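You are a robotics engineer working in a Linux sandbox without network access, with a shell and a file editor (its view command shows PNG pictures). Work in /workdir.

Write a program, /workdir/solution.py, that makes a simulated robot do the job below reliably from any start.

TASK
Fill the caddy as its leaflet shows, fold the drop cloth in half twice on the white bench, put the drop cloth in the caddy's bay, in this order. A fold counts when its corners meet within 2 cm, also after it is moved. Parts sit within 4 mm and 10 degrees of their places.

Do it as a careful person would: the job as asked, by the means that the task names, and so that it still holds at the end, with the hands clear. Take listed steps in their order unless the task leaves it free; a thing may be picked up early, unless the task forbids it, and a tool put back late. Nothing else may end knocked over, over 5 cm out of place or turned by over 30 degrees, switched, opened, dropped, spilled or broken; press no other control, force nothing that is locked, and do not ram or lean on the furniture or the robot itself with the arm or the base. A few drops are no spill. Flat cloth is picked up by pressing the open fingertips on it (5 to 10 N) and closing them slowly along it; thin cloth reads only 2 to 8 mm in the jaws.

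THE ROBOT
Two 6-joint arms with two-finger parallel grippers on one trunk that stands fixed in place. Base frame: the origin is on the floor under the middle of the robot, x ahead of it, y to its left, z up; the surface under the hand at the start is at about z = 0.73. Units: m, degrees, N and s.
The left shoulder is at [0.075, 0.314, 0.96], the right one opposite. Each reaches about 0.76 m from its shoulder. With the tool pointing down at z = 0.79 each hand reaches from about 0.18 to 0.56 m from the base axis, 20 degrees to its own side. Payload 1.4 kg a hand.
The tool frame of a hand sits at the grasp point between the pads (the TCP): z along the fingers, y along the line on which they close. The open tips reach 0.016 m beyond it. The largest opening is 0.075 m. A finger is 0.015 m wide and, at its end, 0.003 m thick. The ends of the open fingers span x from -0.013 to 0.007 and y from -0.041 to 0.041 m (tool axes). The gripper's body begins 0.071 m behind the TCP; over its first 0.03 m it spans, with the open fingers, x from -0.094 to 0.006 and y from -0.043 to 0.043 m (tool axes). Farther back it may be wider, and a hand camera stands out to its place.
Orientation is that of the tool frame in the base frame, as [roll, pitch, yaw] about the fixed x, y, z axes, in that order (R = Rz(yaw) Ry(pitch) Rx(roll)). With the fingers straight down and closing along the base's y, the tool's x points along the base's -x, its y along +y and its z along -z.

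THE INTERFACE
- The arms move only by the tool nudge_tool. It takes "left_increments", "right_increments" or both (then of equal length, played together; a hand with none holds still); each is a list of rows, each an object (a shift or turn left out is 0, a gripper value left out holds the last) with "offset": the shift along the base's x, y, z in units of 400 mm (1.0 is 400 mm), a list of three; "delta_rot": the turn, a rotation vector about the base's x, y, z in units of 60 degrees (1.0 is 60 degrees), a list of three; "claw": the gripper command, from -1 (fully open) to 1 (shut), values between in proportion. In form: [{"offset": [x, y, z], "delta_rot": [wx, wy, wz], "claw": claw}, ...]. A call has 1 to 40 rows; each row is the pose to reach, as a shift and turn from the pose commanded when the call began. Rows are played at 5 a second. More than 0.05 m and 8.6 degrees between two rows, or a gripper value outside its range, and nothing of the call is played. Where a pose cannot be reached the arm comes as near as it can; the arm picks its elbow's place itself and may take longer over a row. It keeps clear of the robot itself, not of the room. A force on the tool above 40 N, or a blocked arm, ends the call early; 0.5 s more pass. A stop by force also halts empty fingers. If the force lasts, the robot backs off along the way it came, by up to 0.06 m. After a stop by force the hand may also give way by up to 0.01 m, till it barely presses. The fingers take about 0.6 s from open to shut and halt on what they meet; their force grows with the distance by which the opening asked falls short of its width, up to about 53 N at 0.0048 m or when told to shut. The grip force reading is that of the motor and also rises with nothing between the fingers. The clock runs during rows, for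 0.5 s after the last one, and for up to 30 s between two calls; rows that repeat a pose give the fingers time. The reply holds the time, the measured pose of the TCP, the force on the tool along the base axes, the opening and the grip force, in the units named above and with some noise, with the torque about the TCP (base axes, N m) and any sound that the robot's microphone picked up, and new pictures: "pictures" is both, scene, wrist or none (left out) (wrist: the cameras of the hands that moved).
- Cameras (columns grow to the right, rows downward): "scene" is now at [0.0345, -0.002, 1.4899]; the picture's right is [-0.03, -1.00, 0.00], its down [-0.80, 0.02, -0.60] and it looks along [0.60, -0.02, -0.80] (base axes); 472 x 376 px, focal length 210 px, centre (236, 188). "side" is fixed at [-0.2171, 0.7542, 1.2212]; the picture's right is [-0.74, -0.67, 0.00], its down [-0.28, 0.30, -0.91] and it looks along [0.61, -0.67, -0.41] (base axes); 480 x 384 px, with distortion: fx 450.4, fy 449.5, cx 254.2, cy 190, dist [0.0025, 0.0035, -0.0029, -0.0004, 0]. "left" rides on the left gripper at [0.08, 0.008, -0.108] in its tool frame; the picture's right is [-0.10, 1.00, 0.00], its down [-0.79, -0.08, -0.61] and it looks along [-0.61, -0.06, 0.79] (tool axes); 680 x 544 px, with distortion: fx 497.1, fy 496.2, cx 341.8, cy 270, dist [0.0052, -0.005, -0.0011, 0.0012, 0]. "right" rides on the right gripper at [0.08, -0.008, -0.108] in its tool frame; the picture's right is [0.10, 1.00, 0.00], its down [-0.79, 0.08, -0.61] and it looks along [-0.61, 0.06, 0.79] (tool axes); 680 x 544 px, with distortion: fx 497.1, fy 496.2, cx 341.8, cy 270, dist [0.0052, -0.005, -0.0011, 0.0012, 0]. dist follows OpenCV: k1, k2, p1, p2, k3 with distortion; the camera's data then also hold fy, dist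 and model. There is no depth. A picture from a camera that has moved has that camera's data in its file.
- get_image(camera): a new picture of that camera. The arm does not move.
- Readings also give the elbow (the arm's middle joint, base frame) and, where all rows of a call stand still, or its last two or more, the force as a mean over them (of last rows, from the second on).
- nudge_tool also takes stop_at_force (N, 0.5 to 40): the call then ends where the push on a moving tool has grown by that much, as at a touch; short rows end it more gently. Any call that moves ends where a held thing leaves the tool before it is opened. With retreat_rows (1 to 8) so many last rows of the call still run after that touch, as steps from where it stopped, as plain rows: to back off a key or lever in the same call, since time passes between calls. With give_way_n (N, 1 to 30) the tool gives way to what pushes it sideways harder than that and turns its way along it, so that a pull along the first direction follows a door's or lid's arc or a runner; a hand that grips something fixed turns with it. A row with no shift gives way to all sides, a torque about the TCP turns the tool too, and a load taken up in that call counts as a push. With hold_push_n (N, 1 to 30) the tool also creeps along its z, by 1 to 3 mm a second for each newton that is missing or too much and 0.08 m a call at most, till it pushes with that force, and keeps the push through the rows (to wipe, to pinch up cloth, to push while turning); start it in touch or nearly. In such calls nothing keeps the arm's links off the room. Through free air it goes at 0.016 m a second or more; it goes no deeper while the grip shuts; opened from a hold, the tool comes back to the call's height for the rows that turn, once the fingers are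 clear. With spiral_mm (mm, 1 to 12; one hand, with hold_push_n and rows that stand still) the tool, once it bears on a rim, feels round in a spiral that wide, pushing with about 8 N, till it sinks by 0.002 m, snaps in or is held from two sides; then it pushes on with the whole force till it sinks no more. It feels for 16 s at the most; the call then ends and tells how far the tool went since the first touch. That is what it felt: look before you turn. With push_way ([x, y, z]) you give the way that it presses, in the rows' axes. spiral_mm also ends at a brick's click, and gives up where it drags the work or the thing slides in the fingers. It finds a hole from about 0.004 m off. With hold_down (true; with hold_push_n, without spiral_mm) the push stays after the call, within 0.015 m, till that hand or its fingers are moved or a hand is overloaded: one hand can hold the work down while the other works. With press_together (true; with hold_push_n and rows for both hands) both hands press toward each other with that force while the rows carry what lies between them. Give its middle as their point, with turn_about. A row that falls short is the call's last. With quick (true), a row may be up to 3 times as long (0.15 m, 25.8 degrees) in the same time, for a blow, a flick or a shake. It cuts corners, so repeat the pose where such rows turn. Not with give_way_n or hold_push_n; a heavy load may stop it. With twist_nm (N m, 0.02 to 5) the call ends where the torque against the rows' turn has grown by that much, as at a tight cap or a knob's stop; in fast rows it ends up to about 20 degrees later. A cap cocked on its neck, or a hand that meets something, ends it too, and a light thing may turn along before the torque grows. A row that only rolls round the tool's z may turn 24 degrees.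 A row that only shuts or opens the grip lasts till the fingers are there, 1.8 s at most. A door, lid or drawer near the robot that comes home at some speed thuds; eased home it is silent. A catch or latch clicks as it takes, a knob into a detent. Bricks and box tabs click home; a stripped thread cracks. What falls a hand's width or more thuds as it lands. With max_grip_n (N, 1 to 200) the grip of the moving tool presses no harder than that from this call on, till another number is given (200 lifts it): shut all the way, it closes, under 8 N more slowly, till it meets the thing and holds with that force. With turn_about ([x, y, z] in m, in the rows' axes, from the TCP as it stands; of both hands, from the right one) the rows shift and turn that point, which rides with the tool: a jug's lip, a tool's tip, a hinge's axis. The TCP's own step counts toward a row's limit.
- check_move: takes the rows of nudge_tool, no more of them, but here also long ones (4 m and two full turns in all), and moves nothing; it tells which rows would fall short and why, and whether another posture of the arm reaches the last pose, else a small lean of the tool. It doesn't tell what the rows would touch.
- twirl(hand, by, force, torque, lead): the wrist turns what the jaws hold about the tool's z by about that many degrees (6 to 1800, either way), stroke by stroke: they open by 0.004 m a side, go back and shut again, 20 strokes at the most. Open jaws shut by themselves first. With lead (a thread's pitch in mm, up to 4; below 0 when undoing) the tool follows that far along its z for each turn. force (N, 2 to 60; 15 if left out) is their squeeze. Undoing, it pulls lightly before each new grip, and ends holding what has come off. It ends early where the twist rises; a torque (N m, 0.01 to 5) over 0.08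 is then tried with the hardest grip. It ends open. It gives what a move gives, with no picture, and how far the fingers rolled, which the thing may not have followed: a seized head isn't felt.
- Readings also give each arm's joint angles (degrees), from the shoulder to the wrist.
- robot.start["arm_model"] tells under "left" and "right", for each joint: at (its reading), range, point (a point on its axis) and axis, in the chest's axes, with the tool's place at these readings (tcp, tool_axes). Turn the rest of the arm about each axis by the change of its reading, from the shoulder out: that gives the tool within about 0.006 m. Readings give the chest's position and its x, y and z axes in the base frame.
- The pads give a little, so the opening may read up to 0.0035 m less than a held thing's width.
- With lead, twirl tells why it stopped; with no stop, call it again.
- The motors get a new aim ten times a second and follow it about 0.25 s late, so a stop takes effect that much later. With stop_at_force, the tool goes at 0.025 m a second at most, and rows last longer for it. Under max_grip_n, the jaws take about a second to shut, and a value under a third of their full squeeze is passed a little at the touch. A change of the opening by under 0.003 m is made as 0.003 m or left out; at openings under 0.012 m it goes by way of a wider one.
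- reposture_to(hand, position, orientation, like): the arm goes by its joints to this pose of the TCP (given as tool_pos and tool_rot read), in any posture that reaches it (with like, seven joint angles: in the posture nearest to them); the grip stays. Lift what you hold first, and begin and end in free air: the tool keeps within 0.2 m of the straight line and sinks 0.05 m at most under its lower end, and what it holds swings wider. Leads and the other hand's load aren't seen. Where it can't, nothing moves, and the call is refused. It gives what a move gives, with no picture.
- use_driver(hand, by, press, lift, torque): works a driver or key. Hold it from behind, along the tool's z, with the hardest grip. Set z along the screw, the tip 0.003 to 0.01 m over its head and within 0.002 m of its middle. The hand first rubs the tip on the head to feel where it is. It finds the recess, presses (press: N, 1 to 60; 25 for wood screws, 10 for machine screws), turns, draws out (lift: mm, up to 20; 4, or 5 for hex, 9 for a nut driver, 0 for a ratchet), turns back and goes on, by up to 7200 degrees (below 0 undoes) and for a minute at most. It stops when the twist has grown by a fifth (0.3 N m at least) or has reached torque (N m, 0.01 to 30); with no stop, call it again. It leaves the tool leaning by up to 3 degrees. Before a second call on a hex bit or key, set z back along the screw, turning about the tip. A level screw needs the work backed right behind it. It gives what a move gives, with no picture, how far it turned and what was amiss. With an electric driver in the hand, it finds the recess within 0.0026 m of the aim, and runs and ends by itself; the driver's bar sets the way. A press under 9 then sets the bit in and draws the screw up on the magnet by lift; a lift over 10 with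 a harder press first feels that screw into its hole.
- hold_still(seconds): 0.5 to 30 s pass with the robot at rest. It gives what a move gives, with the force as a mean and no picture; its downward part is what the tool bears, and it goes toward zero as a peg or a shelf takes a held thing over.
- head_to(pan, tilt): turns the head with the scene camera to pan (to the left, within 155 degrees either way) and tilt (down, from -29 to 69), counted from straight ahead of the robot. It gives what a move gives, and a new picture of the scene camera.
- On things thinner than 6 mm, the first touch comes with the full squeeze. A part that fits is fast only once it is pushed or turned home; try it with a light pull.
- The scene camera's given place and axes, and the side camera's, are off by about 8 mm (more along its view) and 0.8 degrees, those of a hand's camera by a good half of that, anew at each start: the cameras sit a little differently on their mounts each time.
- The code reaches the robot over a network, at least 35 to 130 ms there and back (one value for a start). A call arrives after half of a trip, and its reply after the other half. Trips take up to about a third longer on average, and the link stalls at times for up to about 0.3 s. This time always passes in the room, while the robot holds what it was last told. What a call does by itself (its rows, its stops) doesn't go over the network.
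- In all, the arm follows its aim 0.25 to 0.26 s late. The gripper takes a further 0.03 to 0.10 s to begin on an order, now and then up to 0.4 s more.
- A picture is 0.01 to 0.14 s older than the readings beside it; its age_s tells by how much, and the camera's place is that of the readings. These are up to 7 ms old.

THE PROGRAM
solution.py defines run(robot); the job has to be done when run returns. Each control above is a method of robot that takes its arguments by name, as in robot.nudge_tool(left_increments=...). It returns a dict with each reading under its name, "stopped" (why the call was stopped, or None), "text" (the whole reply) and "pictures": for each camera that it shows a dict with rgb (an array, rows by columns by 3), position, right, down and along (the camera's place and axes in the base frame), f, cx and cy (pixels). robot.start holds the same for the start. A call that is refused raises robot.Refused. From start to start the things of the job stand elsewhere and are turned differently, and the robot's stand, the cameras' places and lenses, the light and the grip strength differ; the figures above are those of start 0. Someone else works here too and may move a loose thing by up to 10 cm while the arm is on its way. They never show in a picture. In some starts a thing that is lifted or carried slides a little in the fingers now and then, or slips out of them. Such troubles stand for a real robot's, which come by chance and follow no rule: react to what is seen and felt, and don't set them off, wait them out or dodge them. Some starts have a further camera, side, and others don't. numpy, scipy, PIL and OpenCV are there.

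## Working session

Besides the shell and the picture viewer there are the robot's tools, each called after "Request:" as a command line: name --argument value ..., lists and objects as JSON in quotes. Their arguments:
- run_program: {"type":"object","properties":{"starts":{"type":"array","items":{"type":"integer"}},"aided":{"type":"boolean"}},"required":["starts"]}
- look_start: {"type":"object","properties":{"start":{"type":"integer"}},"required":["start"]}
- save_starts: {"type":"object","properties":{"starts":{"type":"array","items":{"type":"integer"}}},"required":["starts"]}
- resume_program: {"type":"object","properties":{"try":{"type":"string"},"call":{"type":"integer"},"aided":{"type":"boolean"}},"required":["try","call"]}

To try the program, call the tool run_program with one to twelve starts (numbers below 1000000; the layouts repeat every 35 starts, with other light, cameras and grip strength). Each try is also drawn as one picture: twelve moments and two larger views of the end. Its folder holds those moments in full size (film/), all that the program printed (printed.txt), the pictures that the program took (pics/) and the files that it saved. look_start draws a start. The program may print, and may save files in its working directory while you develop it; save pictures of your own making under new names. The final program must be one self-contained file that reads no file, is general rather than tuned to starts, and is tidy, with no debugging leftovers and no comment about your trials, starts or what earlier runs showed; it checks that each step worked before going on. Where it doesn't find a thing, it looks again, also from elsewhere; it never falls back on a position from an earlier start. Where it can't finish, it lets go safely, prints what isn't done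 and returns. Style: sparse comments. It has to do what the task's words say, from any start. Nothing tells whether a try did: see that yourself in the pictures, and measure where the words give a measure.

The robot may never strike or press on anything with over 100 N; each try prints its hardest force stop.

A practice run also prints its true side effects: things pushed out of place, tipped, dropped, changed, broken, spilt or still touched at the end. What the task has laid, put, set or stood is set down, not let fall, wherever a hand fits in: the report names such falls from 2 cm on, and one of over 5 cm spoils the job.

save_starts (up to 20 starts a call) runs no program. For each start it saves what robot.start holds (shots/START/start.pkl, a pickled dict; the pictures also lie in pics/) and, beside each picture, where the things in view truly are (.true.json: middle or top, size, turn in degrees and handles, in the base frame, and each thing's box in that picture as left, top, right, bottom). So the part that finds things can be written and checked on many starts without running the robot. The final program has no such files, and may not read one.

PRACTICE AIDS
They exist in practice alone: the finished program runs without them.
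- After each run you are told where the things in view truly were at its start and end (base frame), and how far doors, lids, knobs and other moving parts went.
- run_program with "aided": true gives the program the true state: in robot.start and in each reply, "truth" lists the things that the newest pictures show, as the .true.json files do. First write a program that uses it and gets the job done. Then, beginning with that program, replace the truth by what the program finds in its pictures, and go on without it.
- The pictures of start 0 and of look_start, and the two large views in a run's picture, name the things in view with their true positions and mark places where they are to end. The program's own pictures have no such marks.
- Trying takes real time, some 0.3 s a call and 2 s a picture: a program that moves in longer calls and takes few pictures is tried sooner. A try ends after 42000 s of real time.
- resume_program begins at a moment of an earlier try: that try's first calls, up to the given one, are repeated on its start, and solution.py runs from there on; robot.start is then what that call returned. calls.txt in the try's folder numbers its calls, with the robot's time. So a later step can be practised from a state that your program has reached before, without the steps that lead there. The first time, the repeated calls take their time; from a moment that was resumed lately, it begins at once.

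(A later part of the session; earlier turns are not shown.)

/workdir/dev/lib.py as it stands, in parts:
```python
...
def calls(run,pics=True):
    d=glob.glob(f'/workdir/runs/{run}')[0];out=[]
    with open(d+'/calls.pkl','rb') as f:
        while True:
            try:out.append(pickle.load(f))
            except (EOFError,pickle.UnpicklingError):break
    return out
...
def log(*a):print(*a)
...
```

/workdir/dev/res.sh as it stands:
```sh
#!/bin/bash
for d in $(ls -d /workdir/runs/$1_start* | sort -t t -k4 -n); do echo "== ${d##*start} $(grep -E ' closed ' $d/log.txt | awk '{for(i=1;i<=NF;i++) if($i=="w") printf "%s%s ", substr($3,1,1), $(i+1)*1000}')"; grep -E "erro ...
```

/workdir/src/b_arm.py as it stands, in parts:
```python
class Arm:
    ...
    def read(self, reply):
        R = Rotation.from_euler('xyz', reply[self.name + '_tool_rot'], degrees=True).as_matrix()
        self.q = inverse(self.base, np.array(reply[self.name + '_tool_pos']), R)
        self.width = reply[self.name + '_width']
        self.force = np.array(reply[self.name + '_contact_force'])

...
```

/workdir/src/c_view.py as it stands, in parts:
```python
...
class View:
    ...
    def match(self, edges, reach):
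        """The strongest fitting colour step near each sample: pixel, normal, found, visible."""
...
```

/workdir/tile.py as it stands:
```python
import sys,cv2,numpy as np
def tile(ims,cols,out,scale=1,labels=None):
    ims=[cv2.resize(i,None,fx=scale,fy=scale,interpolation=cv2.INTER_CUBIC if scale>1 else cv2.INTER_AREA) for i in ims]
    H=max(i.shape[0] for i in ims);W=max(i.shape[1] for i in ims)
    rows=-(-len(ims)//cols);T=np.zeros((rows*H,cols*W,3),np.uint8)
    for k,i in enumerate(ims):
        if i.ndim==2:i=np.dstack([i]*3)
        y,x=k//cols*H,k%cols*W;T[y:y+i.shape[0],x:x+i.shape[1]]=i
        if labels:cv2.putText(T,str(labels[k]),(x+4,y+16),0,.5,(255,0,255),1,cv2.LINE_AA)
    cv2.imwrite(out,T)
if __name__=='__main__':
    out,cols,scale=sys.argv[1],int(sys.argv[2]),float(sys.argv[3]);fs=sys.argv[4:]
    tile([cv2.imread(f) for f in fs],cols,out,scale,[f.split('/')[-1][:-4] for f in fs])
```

Request:
run_program --starts '[1,2,3,5,6,7,9,12,13,16]' --aided true

```text
start 1: the program ran to its end; ended at 179 s after 94 calls; force stops 0; side effects: none; picture: runs/013_start1/film.png
truly, at the start (base frame, m): paint caddy middle [0.388, -0.405, 0.748], turned -81.0 degrees; red paint pot middle [0.282, 0.275, 0.764], turned -7.0 degrees; yellow paint pot middle [0.55, 0.272, 0.745], turned 87.0 degrees; green paint pot middle [0.23, 0.196, 0.764], turned 110.0 degrees; blue paint pot middle [0.359, 0.35, 0.752], turned -53.0 degrees; black paint pot middle [0.302, 0.342, 0.752], turned 129.0 degrees; stencil brush middle [0.475, 0.298, 0.791], turned -90.0 degrees; stencil brush middle [0.475, 0.246, 0.791], turned -90.0 degrees; stencil brush middle [0.475, 0.194, 0.791], turned -90.0 degrees; drop cloth middle [0.395, -0.02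, 0.731], its own corners [[0.195, 0.127, 0.731], [0.197, -0.168, 0.731], [0.593, -0.166, 0.731], [0.593, 0.125, 0.731]], 99% lying open; white bench top [0.495, -0.27, 0.73], turned -90.0 degrees; caddy's bay top [0.442, -0.397, 0.736], turned -81.0 degrees; brown project board middle [0.37, 0.245, 0.745], turned -90.0 degrees; paint caddy leaflet middle [0.714, -0.039, 0.863], turned -90.0 degrees
truly, at the end (base frame, m): paint caddy middle [0.388, -0.405, 0.748], turned -81.0 degrees; red paint pot middle [0.282, 0.275, 0.764], turned -7.0 degrees; yellow paint pot middle [0.55, 0.272, 0.745], turned 87.0 degrees; green paint pot middle [0.23, 0.196, 0.764], turned 110.0 degrees; blue paint pot middle [0.359, 0.35, 0.752], turned -53.0 degrees; black paint pot middle [0.302, 0.342, 0.752], turned 129.0 degrees; stencil brush middle [0.475, 0.298, 0.791], turned -90.0 degrees; stencil brush middle [0.475, 0.246, 0.791], turned -90.0 degrees; stencil brush middle [0.475, 0.194, 0.791], turned -90.0 degrees; drop cloth middle [0.462, -0.382, 0.744], its own corners [[0.526, -0.284, 0.754], [0.516, -0.313, 0.742], [0.511, -0.296, 0.749], [0.512, -0.291, 0.756]], 25% lying open; white bench top [0.495, -0.27, 0.73], turned -90.0 degrees; caddy's bay top [0.442, -0.397, 0.736], turned -81.0 degrees

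start 2: the program ran to its end; ended at 160 s after 83 calls; force stops 0; side effects: none; picture: runs/013_start2/film.png
truly, at the start (base frame, m): paint caddy middle [0.532, -0.352, 0.748], turned -73.0 degrees; red paint pot middle [0.638, 0.333, 0.745], turned 95.0 degrees; yellow paint pot middle [0.51, 0.31, 0.764], turned 71.0 degrees; green paint pot middle [0.354, 0.388, 0.745], turned 7.0 degrees; blue paint pot middle [0.295, 0.261, 0.752], turned -104.0 degrees; white paint pot middle [0.542, 0.205, 0.752], turned -159.0 degrees; black paint pot middle [0.552, 0.422, 0.752], turned 22.0 degrees; stencil brush middle [0.557, 0.351, 0.791], turned -84.0 degrees; stencil brush middle [0.563, 0.3, 0.791], turned -84.0 degrees; stencil brush middle [0.568, 0.248, 0.791], turned -84.0 degrees; drop cloth middle [0.445, 0.03, 0.731], its own corners [[0.245, 0.177, 0.731], [0.247, -0.118, 0.731], [0.643, -0.116, 0.731], [0.643, 0.175, 0.731]], 99% lying open; white bench top [0.545, -0.22, 0.73], turned -90.0 degrees; caddy's bay top [0.585, -0.336, 0.736], turned -73.0 degrees; brown project board middle [0.459, 0.288, 0.745], turned -84.0 degrees
truly, at the end (base frame, m): paint caddy middle [0.532, -0.352, 0.748], turned -73.0 degrees; red paint pot middle [0.638, 0.333, 0.745], turned 95.0 degrees; yellow paint pot middle [0.51, 0.31, 0.764], turned 71.0 degrees; green paint pot middle [0.354, 0.388, 0.745], turned 7.0 degrees; blue paint pot middle [0.295, 0.261, 0.752], turned -104.0 degrees; white paint pot middle [0.542, 0.205, 0.752], turned -159.0 degrees; black paint pot middle [0.552, 0.422, 0.752], turned 22.0 degrees; stencil brush middle [0.557, 0.351, 0.791], turned -84.0 degrees; stencil brush middle [0.563, 0.3, 0.791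], turned -84.0 degrees; stencil brush middle [0.568, 0.248, 0.791], turned -84.0 degrees; drop cloth middle [0.396, -0.013, 0.738], its own corners [[0.319, -0.121, 0.731], [0.318, -0.112, 0.731], [0.357, 0.01, 0.731], [0.283, 0.026, 0.731]], 31% lying open; white bench top [0.545, -0.22, 0.73], turned -90.0 degrees; caddy's bay top [0.585, -0.336, 0.736], turned -73.0 degrees
ERR

start 3: the program ran to its end; ended at 178 s after 91 calls; force stops 0; side effects: none; picture: runs/013_start3/film.png
truly, at the start (base frame, m): paint caddy middle [0.483, -0.323, 0.748], turned 82.0 degrees; red paint pot middle [0.518, 0.361, 0.752], turned 51.0 degrees; yellow paint pot middle [0.646, 0.196, 0.752], turned -145.0 degrees; green paint pot middle [0.62, 0.272, 0.752], turned 55.0 degrees; blue paint pot middle [0.488, 0.179, 0.764], turned -91.0 degrees; white paint pot middle [0.393, 0.356, 0.745], turned 176.0 degrees; black paint pot middle [0.305, 0.362, 0.752], turned -56.0 degrees; stencil brush middle [0.543, 0.273, 0.791], turned -94.0 degrees; stencil brush middle [0.539, 0.221, 0.791], turned -94.0 degrees; stencil brush middle [0.535, 0.169, 0.791], turned -94.0 degrees; drop cloth middle [0.495, -0.02, 0.731], its own corners [[0.295, 0.127, 0.731], [0.297, -0.168, 0.731], [0.693, -0.166, 0.731], [0.693, 0.125, 0.731]], 99% lying open; white bench top [0.595, -0.27, 0.73], turned -90.0 degrees; caddy's bay top [0.428, -0.316, 0.736], turned 82.0 degrees; brown project board middle [0.434, 0.229, 0.745], turned -94.0 degrees
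truly, at the end (base frame, m): paint caddy middle [0.483, -0.324, 0.748], turned 82.0 degrees; red paint pot middle [0.518, 0.361, 0.752], turned 51.0 degrees; yellow paint pot middle [0.646, 0.196, 0.752], turned -145.0 degrees; green paint pot middle [0.62, 0.272, 0.752], turned 55.0 degrees; blue paint pot middle [0.488, 0.179, 0.764], turned -91.0 degrees; white paint pot middle [0.393, 0.356, 0.745], turned 176.0 degrees; black paint pot middle [0.305, 0.362, 0.752], turned -56.0 degrees; stencil brush middle [0.543, 0.273, 0.791], turned -94.0 degrees; stencil brush middle [0.539, 0.221, 0.791], turned -94.0 degrees; stencil brush middle [0.535, 0.169, 0.791], turned -94.0 degrees; drop cloth middle [0.413, -0.307, 0.749], its own corners [[0.534, -0.23, 0.757], [0.322, -0.407, 0.769], [0.498, -0.232, 0.752], [0.518, -0.232, 0.755]], 24% lying open; white bench top [0.595, -0.27, 0.73], turned -90.0 degrees; caddy's bay top [0.428, -0.316, 0.736], turned 82.0 degrees

start 5: the program ran to its end; ended at 175 s after 92 calls; force stops 0; side effects: none; picture: runs/013_start5/film.png
truly, at the start (base frame, m): paint caddy middle [0.509, -0.343, 0.748], turned 167.0 degrees; red paint pot middle [0.387, 0.524, 0.752], turned 116.0 degrees; yellow paint pot middle [0.31, 0.499, 0.752], turned -164.0 degrees; green paint pot middle [0.612, 0.471, 0.745], turned -72.0 degrees; blue paint pot middle [0.448, 0.435, 0.764], turned 38.0 degrees; white paint pot middle [0.331, 0.28, 0.753], turned -127.0 degrees; black paint pot middle [0.325, 0.405, 0.764], turned 84.0 degrees; stencil brush middle [0.535, 0.432, 0.791], turned -87.0 degrees; stencil brush middle [0.538, 0.38, 0.791], turned -87.0 degrees; stencil brush middle [0.541, 0.328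, 0.791], turned -87.0 degrees; drop cloth middle [0.445, 0.13, 0.731], its own corners [[0.245, 0.277, 0.731], [0.247, -0.018, 0.731], [0.643, -0.016, 0.731], [0.643, 0.275, 0.731]], 99% lying open; white bench top [0.545, -0.12, 0.73], turned -90.0 degrees; brown project board middle [0.433, 0.375, 0.745], turned -87.0 degrees
truly, at the end (base frame, m): paint caddy middle [0.509, -0.343, 0.748], turned 167.0 degrees; red paint pot middle [0.387, 0.524, 0.752], turned 116.0 degrees; yellow paint pot middle [0.31, 0.499, 0.752], turned -164.0 degrees; green paint pot middle [0.612, 0.471, 0.745], turned -72.0 degrees; blue paint pot middle [0.448, 0.435, 0.764], turned 38.0 degrees; white paint pot middle [0.414, 0.275, 0.752], turned -78.0 degrees; black paint pot middle [0.325, 0.405, 0.764], turned 84.0 degrees; stencil brush middle [0.535, 0.432, 0.791], turned -87.0 degrees; stencil brush middle [0.538, 0.38, 0.791], turned -87.0 degrees; stencil brush middle [0.541, 0.328, 0.791], turned -87.0 degrees; drop cloth middle [0.507, -0.431, 0.75], its own corners [[0.51, -0.499, 0.748], [0.443, -0.294, 0.75], [0.442, -0.292, 0.744], [0.473, -0.503, 0.738]], 30% lying open; white bench top [0.545, -0.12, 0.73], turned -90.0 degrees; caddy's bay top [0.497, -0.396, 0.736], turned 167.0 degrees

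start 6: the program ran to its end; ended at 196 s after 106 calls; force stops 0; side effects: none; picture: runs/013_start6/film.png
truly, at the start (base frame, m): paint caddy middle [0.516, -0.459, 0.748], turned -179.0 degrees; red paint pot middle [0.415, 0.311, 0.764], turned 32.0 degrees; yellow paint pot middle [0.267, 0.342, 0.752], turned 85.0 degrees; green paint pot middle [0.601, 0.346, 0.752], turned 9.0 degrees; blue paint pot middle [0.332, 0.358, 0.752], turned 160.0 degrees; white paint pot middle [0.623, 0.158, 0.752], turned -1.0 degrees; black paint pot middle [0.503, 0.158, 0.752], turned -47.0 degrees; stencil brush middle [0.55, 0.302, 0.791], turned -90.0 degrees; stencil brush middle [0.55, 0.25, 0.791], turned -90.0 degrees; stencil brush middle [0.55, 0.198, 0.791], turned -90.0 degrees; drop cloth middle [0.495, -0.02, 0.731], its own corners [[0.295, 0.127, 0.731], [0.297, -0.168, 0.731], [0.693, -0.166, 0.731], [0.693, 0.125, 0.731]], 99% lying open; white bench top [0.595, -0.27, 0.73], turned -90.0 degrees; caddy's bay top [0.517, -0.514, 0.736], turned -179.0 degrees; brown project board middle [0.445, 0.25, 0.745], turned -90.0 degrees
truly, at the end (base frame, m): paint caddy middle [0.516, -0.459, 0.748], turned -179.0 degrees; red paint pot middle [0.415, 0.311, 0.764], turned 32.0 degrees; yellow paint pot middle [0.267, 0.342, 0.752], turned 85.0 degrees; green paint pot middle [0.601, 0.346, 0.752], turned 9.0 degrees; blue paint pot middle [0.332, 0.358, 0.752], turned 160.0 degrees; white paint pot middle [0.623, 0.158, 0.752], turned -1.0 degrees; black paint pot middle [0.503, 0.158, 0.752], turned -47.0 degrees; stencil brush middle [0.55, 0.302, 0.791], turned -90.0 degrees; stencil brush middle [0.55, 0.25, 0.791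], turned -90.0 degrees; stencil brush middle [0.55, 0.198, 0.791], turned -90.0 degrees; drop cloth middle [0.552, -0.504, 0.753], its own corners [[0.447, -0.616, 0.737], [0.503, -0.504, 0.737], [0.487, -0.451, 0.737], [0.464, -0.601, 0.737]], 31% lying open; white bench top [0.595, -0.27, 0.73], turned -90.0 degrees; caddy's bay top [0.517, -0.514, 0.736], turned -179.0 degrees

start 7: the program ran to its end; ended at 154 s after 79 calls; force stops 0; side effects: none; picture: runs/013_start7/film.png
truly, at the start (base frame, m): paint caddy middle [0.419, -0.316, 0.748], turned -94.0 degrees; red paint pot middle [0.333, 0.286, 0.764], turned 71.0 degrees; yellow paint pot middle [0.566, 0.276, 0.752], turned 147.0 degrees; green paint pot middle [0.38, 0.372, 0.752], turned 52.0 degrees; blue paint pot middle [0.483, 0.399, 0.752], turned -45.0 degrees; white paint pot middle [0.235, 0.415, 0.752], turned -143.0 degrees; black paint pot middle [0.268, 0.224, 0.764], turned -127.0 degrees; stencil brush middle [0.469, 0.334, 0.791], turned -85.0 degrees; stencil brush middle [0.474, 0.283, 0.791], turned -85.0 degrees; stencil brush middle [0.479, 0.231, 0.791], turned -85.0 degrees; drop cloth middle [0.431, 0.046, 0.732], its own corners [[0.24, 0.199, 0.75], [0.226, -0.092, 0.731], [0.623, -0.109, 0.731], [0.635, 0.181, 0.731]], 100% lying open; white bench top [0.545, -0.22, 0.73], turned -90.0 degrees; caddy's bay top [0.474, -0.319, 0.736], turned -94.0 degrees; brown project board middle [0.369, 0.273, 0.745], turned -85.0 degrees
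truly, at the end (base frame, m): paint caddy middle [0.419, -0.316, 0.748], turned -94.0 degrees; red paint pot middle [0.333, 0.286, 0.764], turned 71.0 degrees; yellow paint pot middle [0.566, 0.276, 0.752], turned 147.0 degrees; green paint pot middle [0.38, 0.372, 0.752], turned 52.0 degrees; blue paint pot middle [0.483, 0.399, 0.752], turned -45.0 degrees; white paint pot middle [0.235, 0.415, 0.752], turned -143.0 degrees; black paint pot middle [0.268, 0.224, 0.764], turned -127.0 degrees; stencil brush middle [0.469, 0.334, 0.791], turned -85.0 degrees; stencil brush middle [0.474, 0.283, 0.791], turned -85.0 degrees; stencil brush middle [0.479, 0.231, 0.791], turned -85.0 degrees; drop cloth middle [0.464, -0.32, 0.751], its own corners [[0.578, -0.24, 0.751], [0.4, -0.435, 0.776], [0.544, -0.262, 0.763], [0.553, -0.248, 0.753]], 25% lying open; white bench top [0.545, -0.22, 0.73], turned -90.0 degrees; caddy's bay top [0.474, -0.319, 0.736], turned -94.0 degrees

start 9: the program ran to its end; ended at 126 s after 65 calls; force stops 0; side effects: none; picture: runs/013_start9/film.png
truly, at the start (base frame, m): paint caddy middle [0.49, -0.295, 0.748], turned -86.0 degrees; red paint pot middle [0.347, 0.365, 0.752], turned 75.0 degrees; yellow paint pot middle [0.593, 0.386, 0.752], turned -2.0 degrees; green paint pot middle [0.468, 0.301, 0.764], turned -62.0 degrees; blue paint pot middle [0.326, 0.205, 0.764], turned -33.0 degrees; white paint pot middle [0.629, 0.299, 0.752], turned -100.0 degrees; black paint pot middle [0.463, 0.361, 0.752], turned 148.0 degrees; stencil brush middle [0.55, 0.302, 0.791], turned -90.0 degrees; stencil brush middle [0.55, 0.25, 0.791], turned -90.0 degrees; stencil brush middle [0.55, 0.198, 0.791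], turned -90.0 degrees; drop cloth middle [0.462, -0.002, 0.731], its own corners [[0.263, 0.145, 0.731], [0.264, -0.15, 0.731], [0.66, -0.148, 0.731], [0.66, 0.142, 0.731]], 99% lying open; white bench top [0.595, -0.27, 0.73], turned -90.0 degrees; caddy's bay top [0.544, -0.291, 0.736], turned -86.0 degrees; brown project board middle [0.445, 0.25, 0.745], turned -90.0 degrees
truly, at the end (base frame, m): paint caddy middle [0.49, -0.295, 0.748], turned -86.0 degrees; red paint pot middle [0.347, 0.365, 0.752], turned 75.0 degrees; yellow paint pot middle [0.593, 0.386, 0.752], turned -2.0 degrees; green paint pot middle [0.468, 0.301, 0.764], turned -62.0 degrees; blue paint pot middle [0.326, 0.205, 0.764], turned -33.0 degrees; white paint pot middle [0.629, 0.299, 0.752], turned -100.0 degrees; black paint pot middle [0.463, 0.361, 0.752], turned 148.0 degrees; stencil brush middle [0.55, 0.302, 0.791], turned -90.0 degrees; stencil brush middle [0.55, 0.25, 0.791], turned -90.0 degrees; stencil brush middle [0.55, 0.198, 0.791], turned -90.0 degrees; drop cloth middle [0.413, -0.005, 0.741], its own corners [[0.319, -0.112, 0.731], [0.34, -0.102, 0.731], [0.337, -0.005, 0.731], [0.343, 0.071, 0.732]], 31% lying open; white bench top [0.595, -0.27, 0.73], turned -90.0 degrees; caddy's bay top [0.544, -0.291, 0.736], turned -86.0 degrees
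ERR

start 12: the program ran to its end; ended at 163 s after 90 calls; force stops 0; side effects: none; picture: runs/013_start12/film.png
truly, at the start (base frame, m): paint caddy middle [0.463, -0.342, 0.748], turned -95.0 degrees; red paint pot middle [0.3, 0.4, 0.752], turned 131.0 degrees; yellow paint pot middle [0.246, 0.281, 0.764], turned 99.0 degrees; green paint pot middle [0.268, 0.222, 0.764], turned -112.0 degrees; blue paint pot middle [0.575, 0.367, 0.752], turned 54.0 degrees; white paint pot middle [0.485, 0.413, 0.752], turned -81.0 degrees; black paint pot middle [0.553, 0.236, 0.752], turned -104.0 degrees; stencil brush middle [0.487, 0.341, 0.791], turned -87.0 degrees; stencil brush middle [0.49, 0.289, 0.791], turned -87.0 degrees; stencil brush middle [0.493, 0.237, 0.791], turned -87.0 degrees; drop cloth middle [0.445, 0.03, 0.731], its own corners [[0.245, 0.177, 0.731], [0.247, -0.118, 0.731], [0.643, -0.116, 0.731], [0.643, 0.175, 0.731]], 99% lying open; white bench top [0.545, -0.22, 0.73], turned -90.0 degrees; caddy's bay top [0.518, -0.347, 0.736], turned -95.0 degrees; brown project board middle [0.385, 0.283, 0.745], turned -87.0 degrees
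truly, at the end (base frame, m): paint caddy middle [0.463, -0.342, 0.748], turned -95.0 degrees; red paint pot middle [0.3, 0.4, 0.752], turned 131.0 degrees; yellow paint pot middle [0.246, 0.281, 0.764], turned 99.0 degrees; green paint pot middle [0.268, 0.222, 0.764], turned -112.0 degrees; blue paint pot middle [0.575, 0.367, 0.752], turned 54.0 degrees; white paint pot middle [0.485, 0.413, 0.752], turned -81.0 degrees; black paint pot middle [0.553, 0.236, 0.752], turned -104.0 degrees; stencil brush middle [0.487, 0.341, 0.791], turned -87.0 degrees; stencil brush middle [0.49, 0.289, 0.791], turned -87.0 degrees; stencil brush middle [0.493, 0.237, 0.791], turned -87.0 degrees; drop cloth middle [0.549, -0.32, 0.746], its own corners [[0.648, -0.253, 0.774], [0.605, -0.291, 0.75], [0.614, -0.272, 0.762], [0.635, -0.263, 0.773]], 24% lying open; white bench top [0.545, -0.22, 0.73], turned -90.0 degrees; caddy's bay top [0.518, -0.347, 0.736], turned -95.0 degrees

start 13: the program ran to its end; ended at 143 s after 75 calls; force stops 0; side effects: none; picture: runs/013_start13/film.png
truly, at the start (base frame, m): paint caddy middle [0.467, -0.285, 0.748], turned -172.0 degrees; red paint pot middle [0.314, 0.478, 0.752], turned 119.0 degrees; yellow paint pot middle [0.387, 0.371, 0.764], turned -169.0 degrees; green paint pot middle [0.574, 0.453, 0.752], turned -55.0 degrees; blue paint pot middle [0.566, 0.374, 0.752], turned -176.0 degrees; white paint pot middle [0.475, 0.53, 0.752], turned -91.0 degrees; black paint pot middle [0.427, 0.317, 0.764], turned -116.0 degrees; stencil brush middle [0.486, 0.424, 0.791], turned -94.0 degrees; stencil brush middle [0.483, 0.372, 0.791], turned -94.0 degrees; stencil brush middle [0.479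, 0.32, 0.791], turned -94.0 degrees; drop cloth middle [0.445, 0.13, 0.731], its own corners [[0.245, 0.277, 0.731], [0.247, -0.018, 0.731], [0.643, -0.016, 0.731], [0.643, 0.275, 0.731]], 99% lying open; white bench top [0.545, -0.12, 0.73], turned -90.0 degrees; caddy's bay top [0.474, -0.34, 0.736], turned -172.0 degrees; brown project board middle [0.378, 0.38, 0.745], turned -94.0 degrees
truly, at the end (base frame, m): paint caddy middle [0.467, -0.285, 0.748], turned -172.0 degrees; red paint pot middle [0.314, 0.478, 0.752], turned 119.0 degrees; yellow paint pot middle [0.387, 0.371, 0.764], turned -169.0 degrees; green paint pot middle [0.574, 0.453, 0.752], turned -55.0 degrees; blue paint pot middle [0.566, 0.374, 0.752], turned -176.0 degrees; white paint pot middle [0.475, 0.53, 0.752], turned -91.0 degrees; black paint pot middle [0.427, 0.317, 0.764], turned -116.0 degrees; stencil brush middle [0.486, 0.424, 0.791], turned -94.0 degrees; stencil brush middle [0.483, 0.372, 0.791], turned -94.0 degrees; stencil brush middle [0.479, 0.32, 0.791], turned -94.0 degrees; drop cloth middle [0.402, 0.055, 0.741], its own corners [[0.338, 0.154, 0.731], [0.324, 0.155, 0.731], [0.318, 0.072, 0.731], [0.356, 0.087, 0.731]], 27% lying open; white bench top [0.545, -0.12, 0.73], turned -90.0 degrees; caddy's bay top [0.474, -0.34, 0.736], turned -172.0 degrees; brown project board middle [0.378, 0.38, 0.745], turned -94.0 degrees
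ERR

start 16: the program ran to its end; ended at 159 s after 78 calls; force stops 0; side effects: none; picture: runs/013_start16/film.png
truly, at the start (base frame, m): paint caddy middle [0.483, -0.393, 0.748], turned 79.0 degrees; red paint pot middle [0.581, 0.352, 0.752], turned 19.0 degrees; yellow paint pot middle [0.272, 0.334, 0.752], turned 32.0 degrees; green paint pot middle [0.412, 0.368, 0.752], turned 144.0 degrees; blue paint pot middle [0.596, 0.193, 0.752], turned -18.0 degrees; white paint pot middle [0.401, 0.254, 0.764], turned 37.0 degrees; black paint pot middle [0.237, 0.202, 0.764], turned -17.0 degrees; stencil brush middle [0.474, 0.279, 0.791], turned -95.0 degrees; stencil brush middle [0.47, 0.227, 0.791], turned -95.0 degrees; stencil brush middle [0.466, 0.176, 0.791], turned -95.0 degrees; drop cloth middle [0.445, -0.02, 0.731], its own corners [[0.245, 0.127, 0.731], [0.247, -0.168, 0.731], [0.643, -0.166, 0.731], [0.643, 0.125, 0.731]], 99% lying open; white bench top [0.545, -0.27, 0.73], turned -90.0 degrees; caddy's bay top [0.429, -0.383, 0.736], turned 79.0 degrees; brown project board middle [0.365, 0.236, 0.745], turned -95.0 degrees
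truly, at the end (base frame, m): paint caddy middle [0.483, -0.393, 0.748], turned 79.0 degrees; red paint pot middle [0.581, 0.352, 0.752], turned 19.0 degrees; yellow paint pot middle [0.272, 0.334, 0.752], turned 32.0 degrees; green paint pot middle [0.412, 0.368, 0.752], turned 144.0 degrees; blue paint pot middle [0.596, 0.193, 0.752], turned -18.0 degrees; white paint pot middle [0.401, 0.254, 0.764], turned 37.0 degrees; black paint pot middle [0.237, 0.202, 0.764], turned -17.0 degrees; stencil brush middle [0.474, 0.279, 0.791], turned -95.0 degrees; stencil brush middle [0.47, 0.227, 0.791], turned -95.0 degrees; stencil brush middle [0.466, 0.176, 0.791], turned -95.0 degrees; drop cloth middle [0.342, -0.398, 0.755], its own corners [[0.504, -0.334, 0.743], [0.295, -0.491, 0.761], [0.242, -0.469, 0.731], [0.245, -0.447, 0.734]], 29% lying open; white bench top [0.545, -0.27, 0.73], turned -90.0 degrees; caddy's bay top [0.429, -0.383, 0.736], turned 79.0 degrees
```

```bash
cd /workdir && dev/res.sh 013
```

```text
== 1 l2.2 r2.2 l3.2 r3.2 r3.5 r4.5 
 FOLD1 errors .042 [([-.006, .001, .002]),([-.008, .001, .001])] centre off [ .01 -.01]
 FOLD2 spread .024 [[-7,-2,2],[16,-6,-1],[-3,3,-1],[-6,4,0]] off [-.065 -0.1 ]
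 HELD (.058,6,5) [46. 7. 42. 44.]
 BACK [[-7,6,14],[-3,-13,7],[11,2,17],[-3,10,13]]
 HELD (.06,10,10) [80. 50. 54. 56.]
 BAY spread .033 [[-100,102,24],[-73,88,12],[-90,86,19],[-95,87,26]]
== 12 l2.2 r2.2 l3.2 r4 r3.2 r4.6 
 FOLD1 errors .042 [([-.006,-.001, .002]),([-.004,-.001, .002])] centre off [ .027 -.029]
 FOLD2 spread .021 [[-7,0,2],[13,-4,-1],[0,0,-1],[-6,4,-1]] off [-.067 -.096]
 HELD (.06,10,14) [59. 1. 1. 52.]
 BACK [[-1,2,22],[10,-12,1],[7,2,1],[3,8,15]]
 HELD (.06,10,10) [88. 43. 56. 77.]
 BAY spread .062 [[-104,125,44],[-63,85,20],[-83,93,32],[-93,113,43]]
== 13 l2.2 r2.2 r3 l2 r3 l2 r29 l28 r8.5 l7.3 
 FOLD1 errors .042 [([-.004, .003, .002]),([-.005, .003, .001])] centre off [.009 .008]
 FOLD2 spread .084 [[10,-36,0],[-3,-39,0],[-24,41,0],[16,33,0]] off [-.061 -.064]
<run_path>.Trouble: fold 2 too bad
== 16 l2.2 r2.2 l2 r3.5 r8.8 
 FOLD1 errors .042 [([-.008,-.001, .002]),([-.004, 0. , .001])] centre off [ .032 -.037]
 FOLD2 spread .022 [[6,-11,2],[9,1,-1],[-6,6,-1],[-9,4,0]] off [-.059 -0.101]
 HELD (.06,4,3) [51. 12. 40. 46.]
 BAY spread 0.295 [[68,-63,13],[-125,113,31],[-113,170,1],[-91,171,4]]
== 2 l2.2 r2.2 l15.4 r14.3 l3.1 r2.2 l29.1 r29.1 l14.6 r15.1 l6.7 r2.5 l28.6 r29.4 l15.4 r12.9 l7.6 r9.8 
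 FOLD1 errors .042 [([-.004,-.001, .002]),([-.004,-0. , .002])] centre off [ .004 -.005]
 FOLD2 spread 0.151 [[13,-71,0],[10,-62,0],[27,65,0],[-49,68,0]] off [-.072 -.029]
<run_path>.Trouble: fold 2 too bad
== 3 l2.3 r2.1 l3.1 r6.5 r0 r3.4 
 FOLD1 errors .042 [([-.005, .002, .002]),([-.005, .003, .001])] centre off [ .01 -.007]
 FOLD2 spread .035 [[-11,-2,2],[23,-7,-1],[-4,6,-1],[-8,3,0]] off [-.061 -.098]
 HELD (.058,6,20) [4. 1. 1. 2.]
 BACK [[0,8,4],[16,-23,1],[10,7,1],[5,9,2]]
 HELD (.06,10,10) [82. 9. 62. 74.]
 BAY spread 0.276 [[99,-93,27],[-104,94,39],[93,-57,22],[95,-77,25]]
== 5 l2.3 r2.3 r2 l5.3 r1.7 r4 
 FOLD1 errors .042 [([-.007, .001, .002]),([-.004, 0. , .002])] centre off [.008 .008]
 FOLD2 spread .030 [[20,-9,-1],[-8,1,3],[-7,1,1],[-6,7,-1]] off [-.066 -.097]
 HELD (.045,6,10) [ 1. 54. 10. 6.]
 BACK [[3,22,1],[-15,0,13],[-6,-3,5],[1,-7,2]]
 HELD (.06,10,10) [ 1. 62. 58. 7.]
 BAY spread 0.218 [[-35,96,18],[77,-88,20],[78,-90,14],[0,109,8]]
== 6 l2 r2.2 l8.6 r7 l3 r2 l22.2 r20 l6.2 r6.8 r3.2 r3.4 
 FOLD1 errors .038 [([-.005, .005, .001]),([-.016, .006,-.001])] centre off [ .01 -.01]
 FOLD2 spread .037 [[-15,2,0],[19,-11,0],[7,-2,0],[-11,10,0]] off [-.055 -0.112]
 HELD (.058,10,7) [51. 1. 46. 45.]
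 BACK [[-5,10,1],[1,-19,1],[1,-8,11],[8,15,1]]
 HELD (.06,10,10) [45. 1. 1. 45.]
 BAY spread 0.170 [[72,102,7],[15,-10,7],[31,-63,7],[55,87,7]]
== 7 l2.2 r2.2 l8 r6.4 l3.2 r3.5 r3.2 
 FOLD1 errors .042 [([-.003, .002, .002]),([-.008, .003, 0. ])] centre off [ .006 -.006]
 FOLD2 spread .032 [[-9,0,2],[21,-7,1],[-3,3,-1],[-9,4,0]] off [-.066 -0.11 ]
 HELD (.058,3,10) [72. 9. 53. 50.]
 BAY spread 0.265 [[-86,98,21],[121,-67,46],[-62,66,33],[-76,74,23]]
== 9 l2.2 r2.2 l1.9 r1.9 l28.2 r24 l2.9 r8.3 
 FOLD1 errors .042 [([-.007, .004, .002]),([-.013, .004, .002])] centre off [ .01 -.008]
 FOLD2 spread 0.185 [[-3,-77,0],[16,-63,0],[-3,32,0],[-10,108,1]] off [-.066 -.02 ]
<run_path>.Trouble: fold 2 too bad
```

```bash
cd /workdir && for s in 3 12 5 7; do echo == $s; awk '/CLOTH packet/{f=1} f' runs/013_start$s/log.txt | grep -E "goal|over|touched|pressed|closed|eased" | head -6 | sed 's/stop None//; s/right p//' | cut -c1-100; done; python - <<'EOF'
exec(open('/workdir/dev/lib.py').read())
import re
rows=[]
for s in (3,12,5,7,1):
    C=calls(f'013_start{s}');L=open(f'/workdir/runs/013_start{s}/log.txt').read().split('CLOTH packet')[1].split('\n')
    row=[]
    for tag in('over','eased','lifted'):
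        j=[int(l.split()[0]) for l in L if re.match(r'\d+ '+tag,l)][0]
        im=cv2.imdecode(C[j][2]['pictures']['right']['rgb'],1)[...,::-1][60:330,130:550]
        row.append(cv2.resize(np.clip(im*(190/np.percentile(im,80)),0,255).astype(np.uint8),(350,225),interpolation=cv2.INTER_AREA))
    rows.append(np.hstack(row))
cv2.imwrite('/tmp/s.png',np.vstack(rows))
EOF
```

```text
== 3
56 over  [ 0.3419 -0.1101  0.7647] pitch 20.8 F [ 2.2  2.1 -2.2] w 0.0694 g 0.1 
   goal [array([ 0.3375, -0.1107,  0.7561])] [0.07]
57 touched  [ 0.337  -0.1107  0.7534] pitch 20.0 F [ 0.  -1.1  5.9] w 0.0694 g 0.0 
58 pressed  [ 0.3366 -0.1121  0.7525] pitch 19.7 F [0.8 1.1 8.4] w 0.0692 g 0.0 
59 closed  [ 0.3186 -0.1282  0.7401] pitch 7.6 F [ -7.4 -13.   31. ] w 0.0000 g 44.8 
60 eased  [ 0.3182 -0.1294  0.7424] pitch 7.3 F [-0.9 -0.2  2.9] w 0.0000 g 44.5 
== 12
55 over  [ 0.3284 -0.1029  0.7586] pitch 13.7 F [-0.2  0.7  2.3] w 0.0722 g 0.1 
   goal [array([ 0.3293, -0.1027,  0.7533])] [0.072]
56 touched  [ 0.3292 -0.1025  0.753 ] pitch 14.0 F [ 0.1 -0.9  8.7] w 0.0722 g 0.1 
57 pressed  [ 0.3293 -0.1057  0.7524] pitch 13.6 F [ 2.2  1.6 14.7] w 0.0716 g 0.0 
58 closed  [ 0.3357 -0.0967  0.7475] pitch 8.7 F [-4.7 -7.1 23.3] w 0.0032 g 10.0 
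59 eased  [ 0.3374 -0.0967  0.7487] pitch 9.0 F [0.  0.  0.5] w 0.0028 g 7.5 
== 5
56 over  [0.3257 0.0841 0.7557] pitch 9.8 F [0.  0.2 1.7] w 0.0568 g 0.1 
   goal [array([0.3264, 0.083 , 0.7497])] [0.057]
57 touched  [0.3278 0.0846 0.7505] pitch 9.7 F [0.7 1.  4.9] w 0.0568 g 0.3 
58 pressed  [0.3264 0.0849 0.7493] pitch 9.4 F [1.2 1.6 9.9] w 0.0568 g 0.0 
59 closed  [0.3341 0.0793 0.7474] pitch 7.4 F [ 1.9  8.4 11.2] w 0.0017 g 44.7 
60 eased  [0.3325 0.0807 0.7496] pitch 7.2 F [4.  8.1 2.3] w 0.0017 g 44.2 
== 7
58 over  [ 0.3279 -0.1175  0.7569] pitch 10.4 F [ 4.1  2.  -2.6] w 0.0698 g 0.0 
   goal [array([ 0.3276, -0.118 ,  0.7509])] [0.07]
59 touched  [ 0.3289 -0.1177  0.7503] pitch 10.2 F [-3.7 -1.5  6.6] w 0.0698 g 0.0 
60 pressed  [ 0.3294 -0.1186  0.7502] pitch 10.1 F [-1.   0.3  4.8] w 0.0698 g 0.1 
61 closed  [ 0.3562 -0.0998  0.7482] pitch 10.0 F [-3.3 -3.9  7.3] w 0.0032 g 16.3 
62 eased  [ 0.3585 -0.0996  0.7495] pitch 10.2 F [-0.8 -1.2  0.2] w 0.0032 g 16.8 
```

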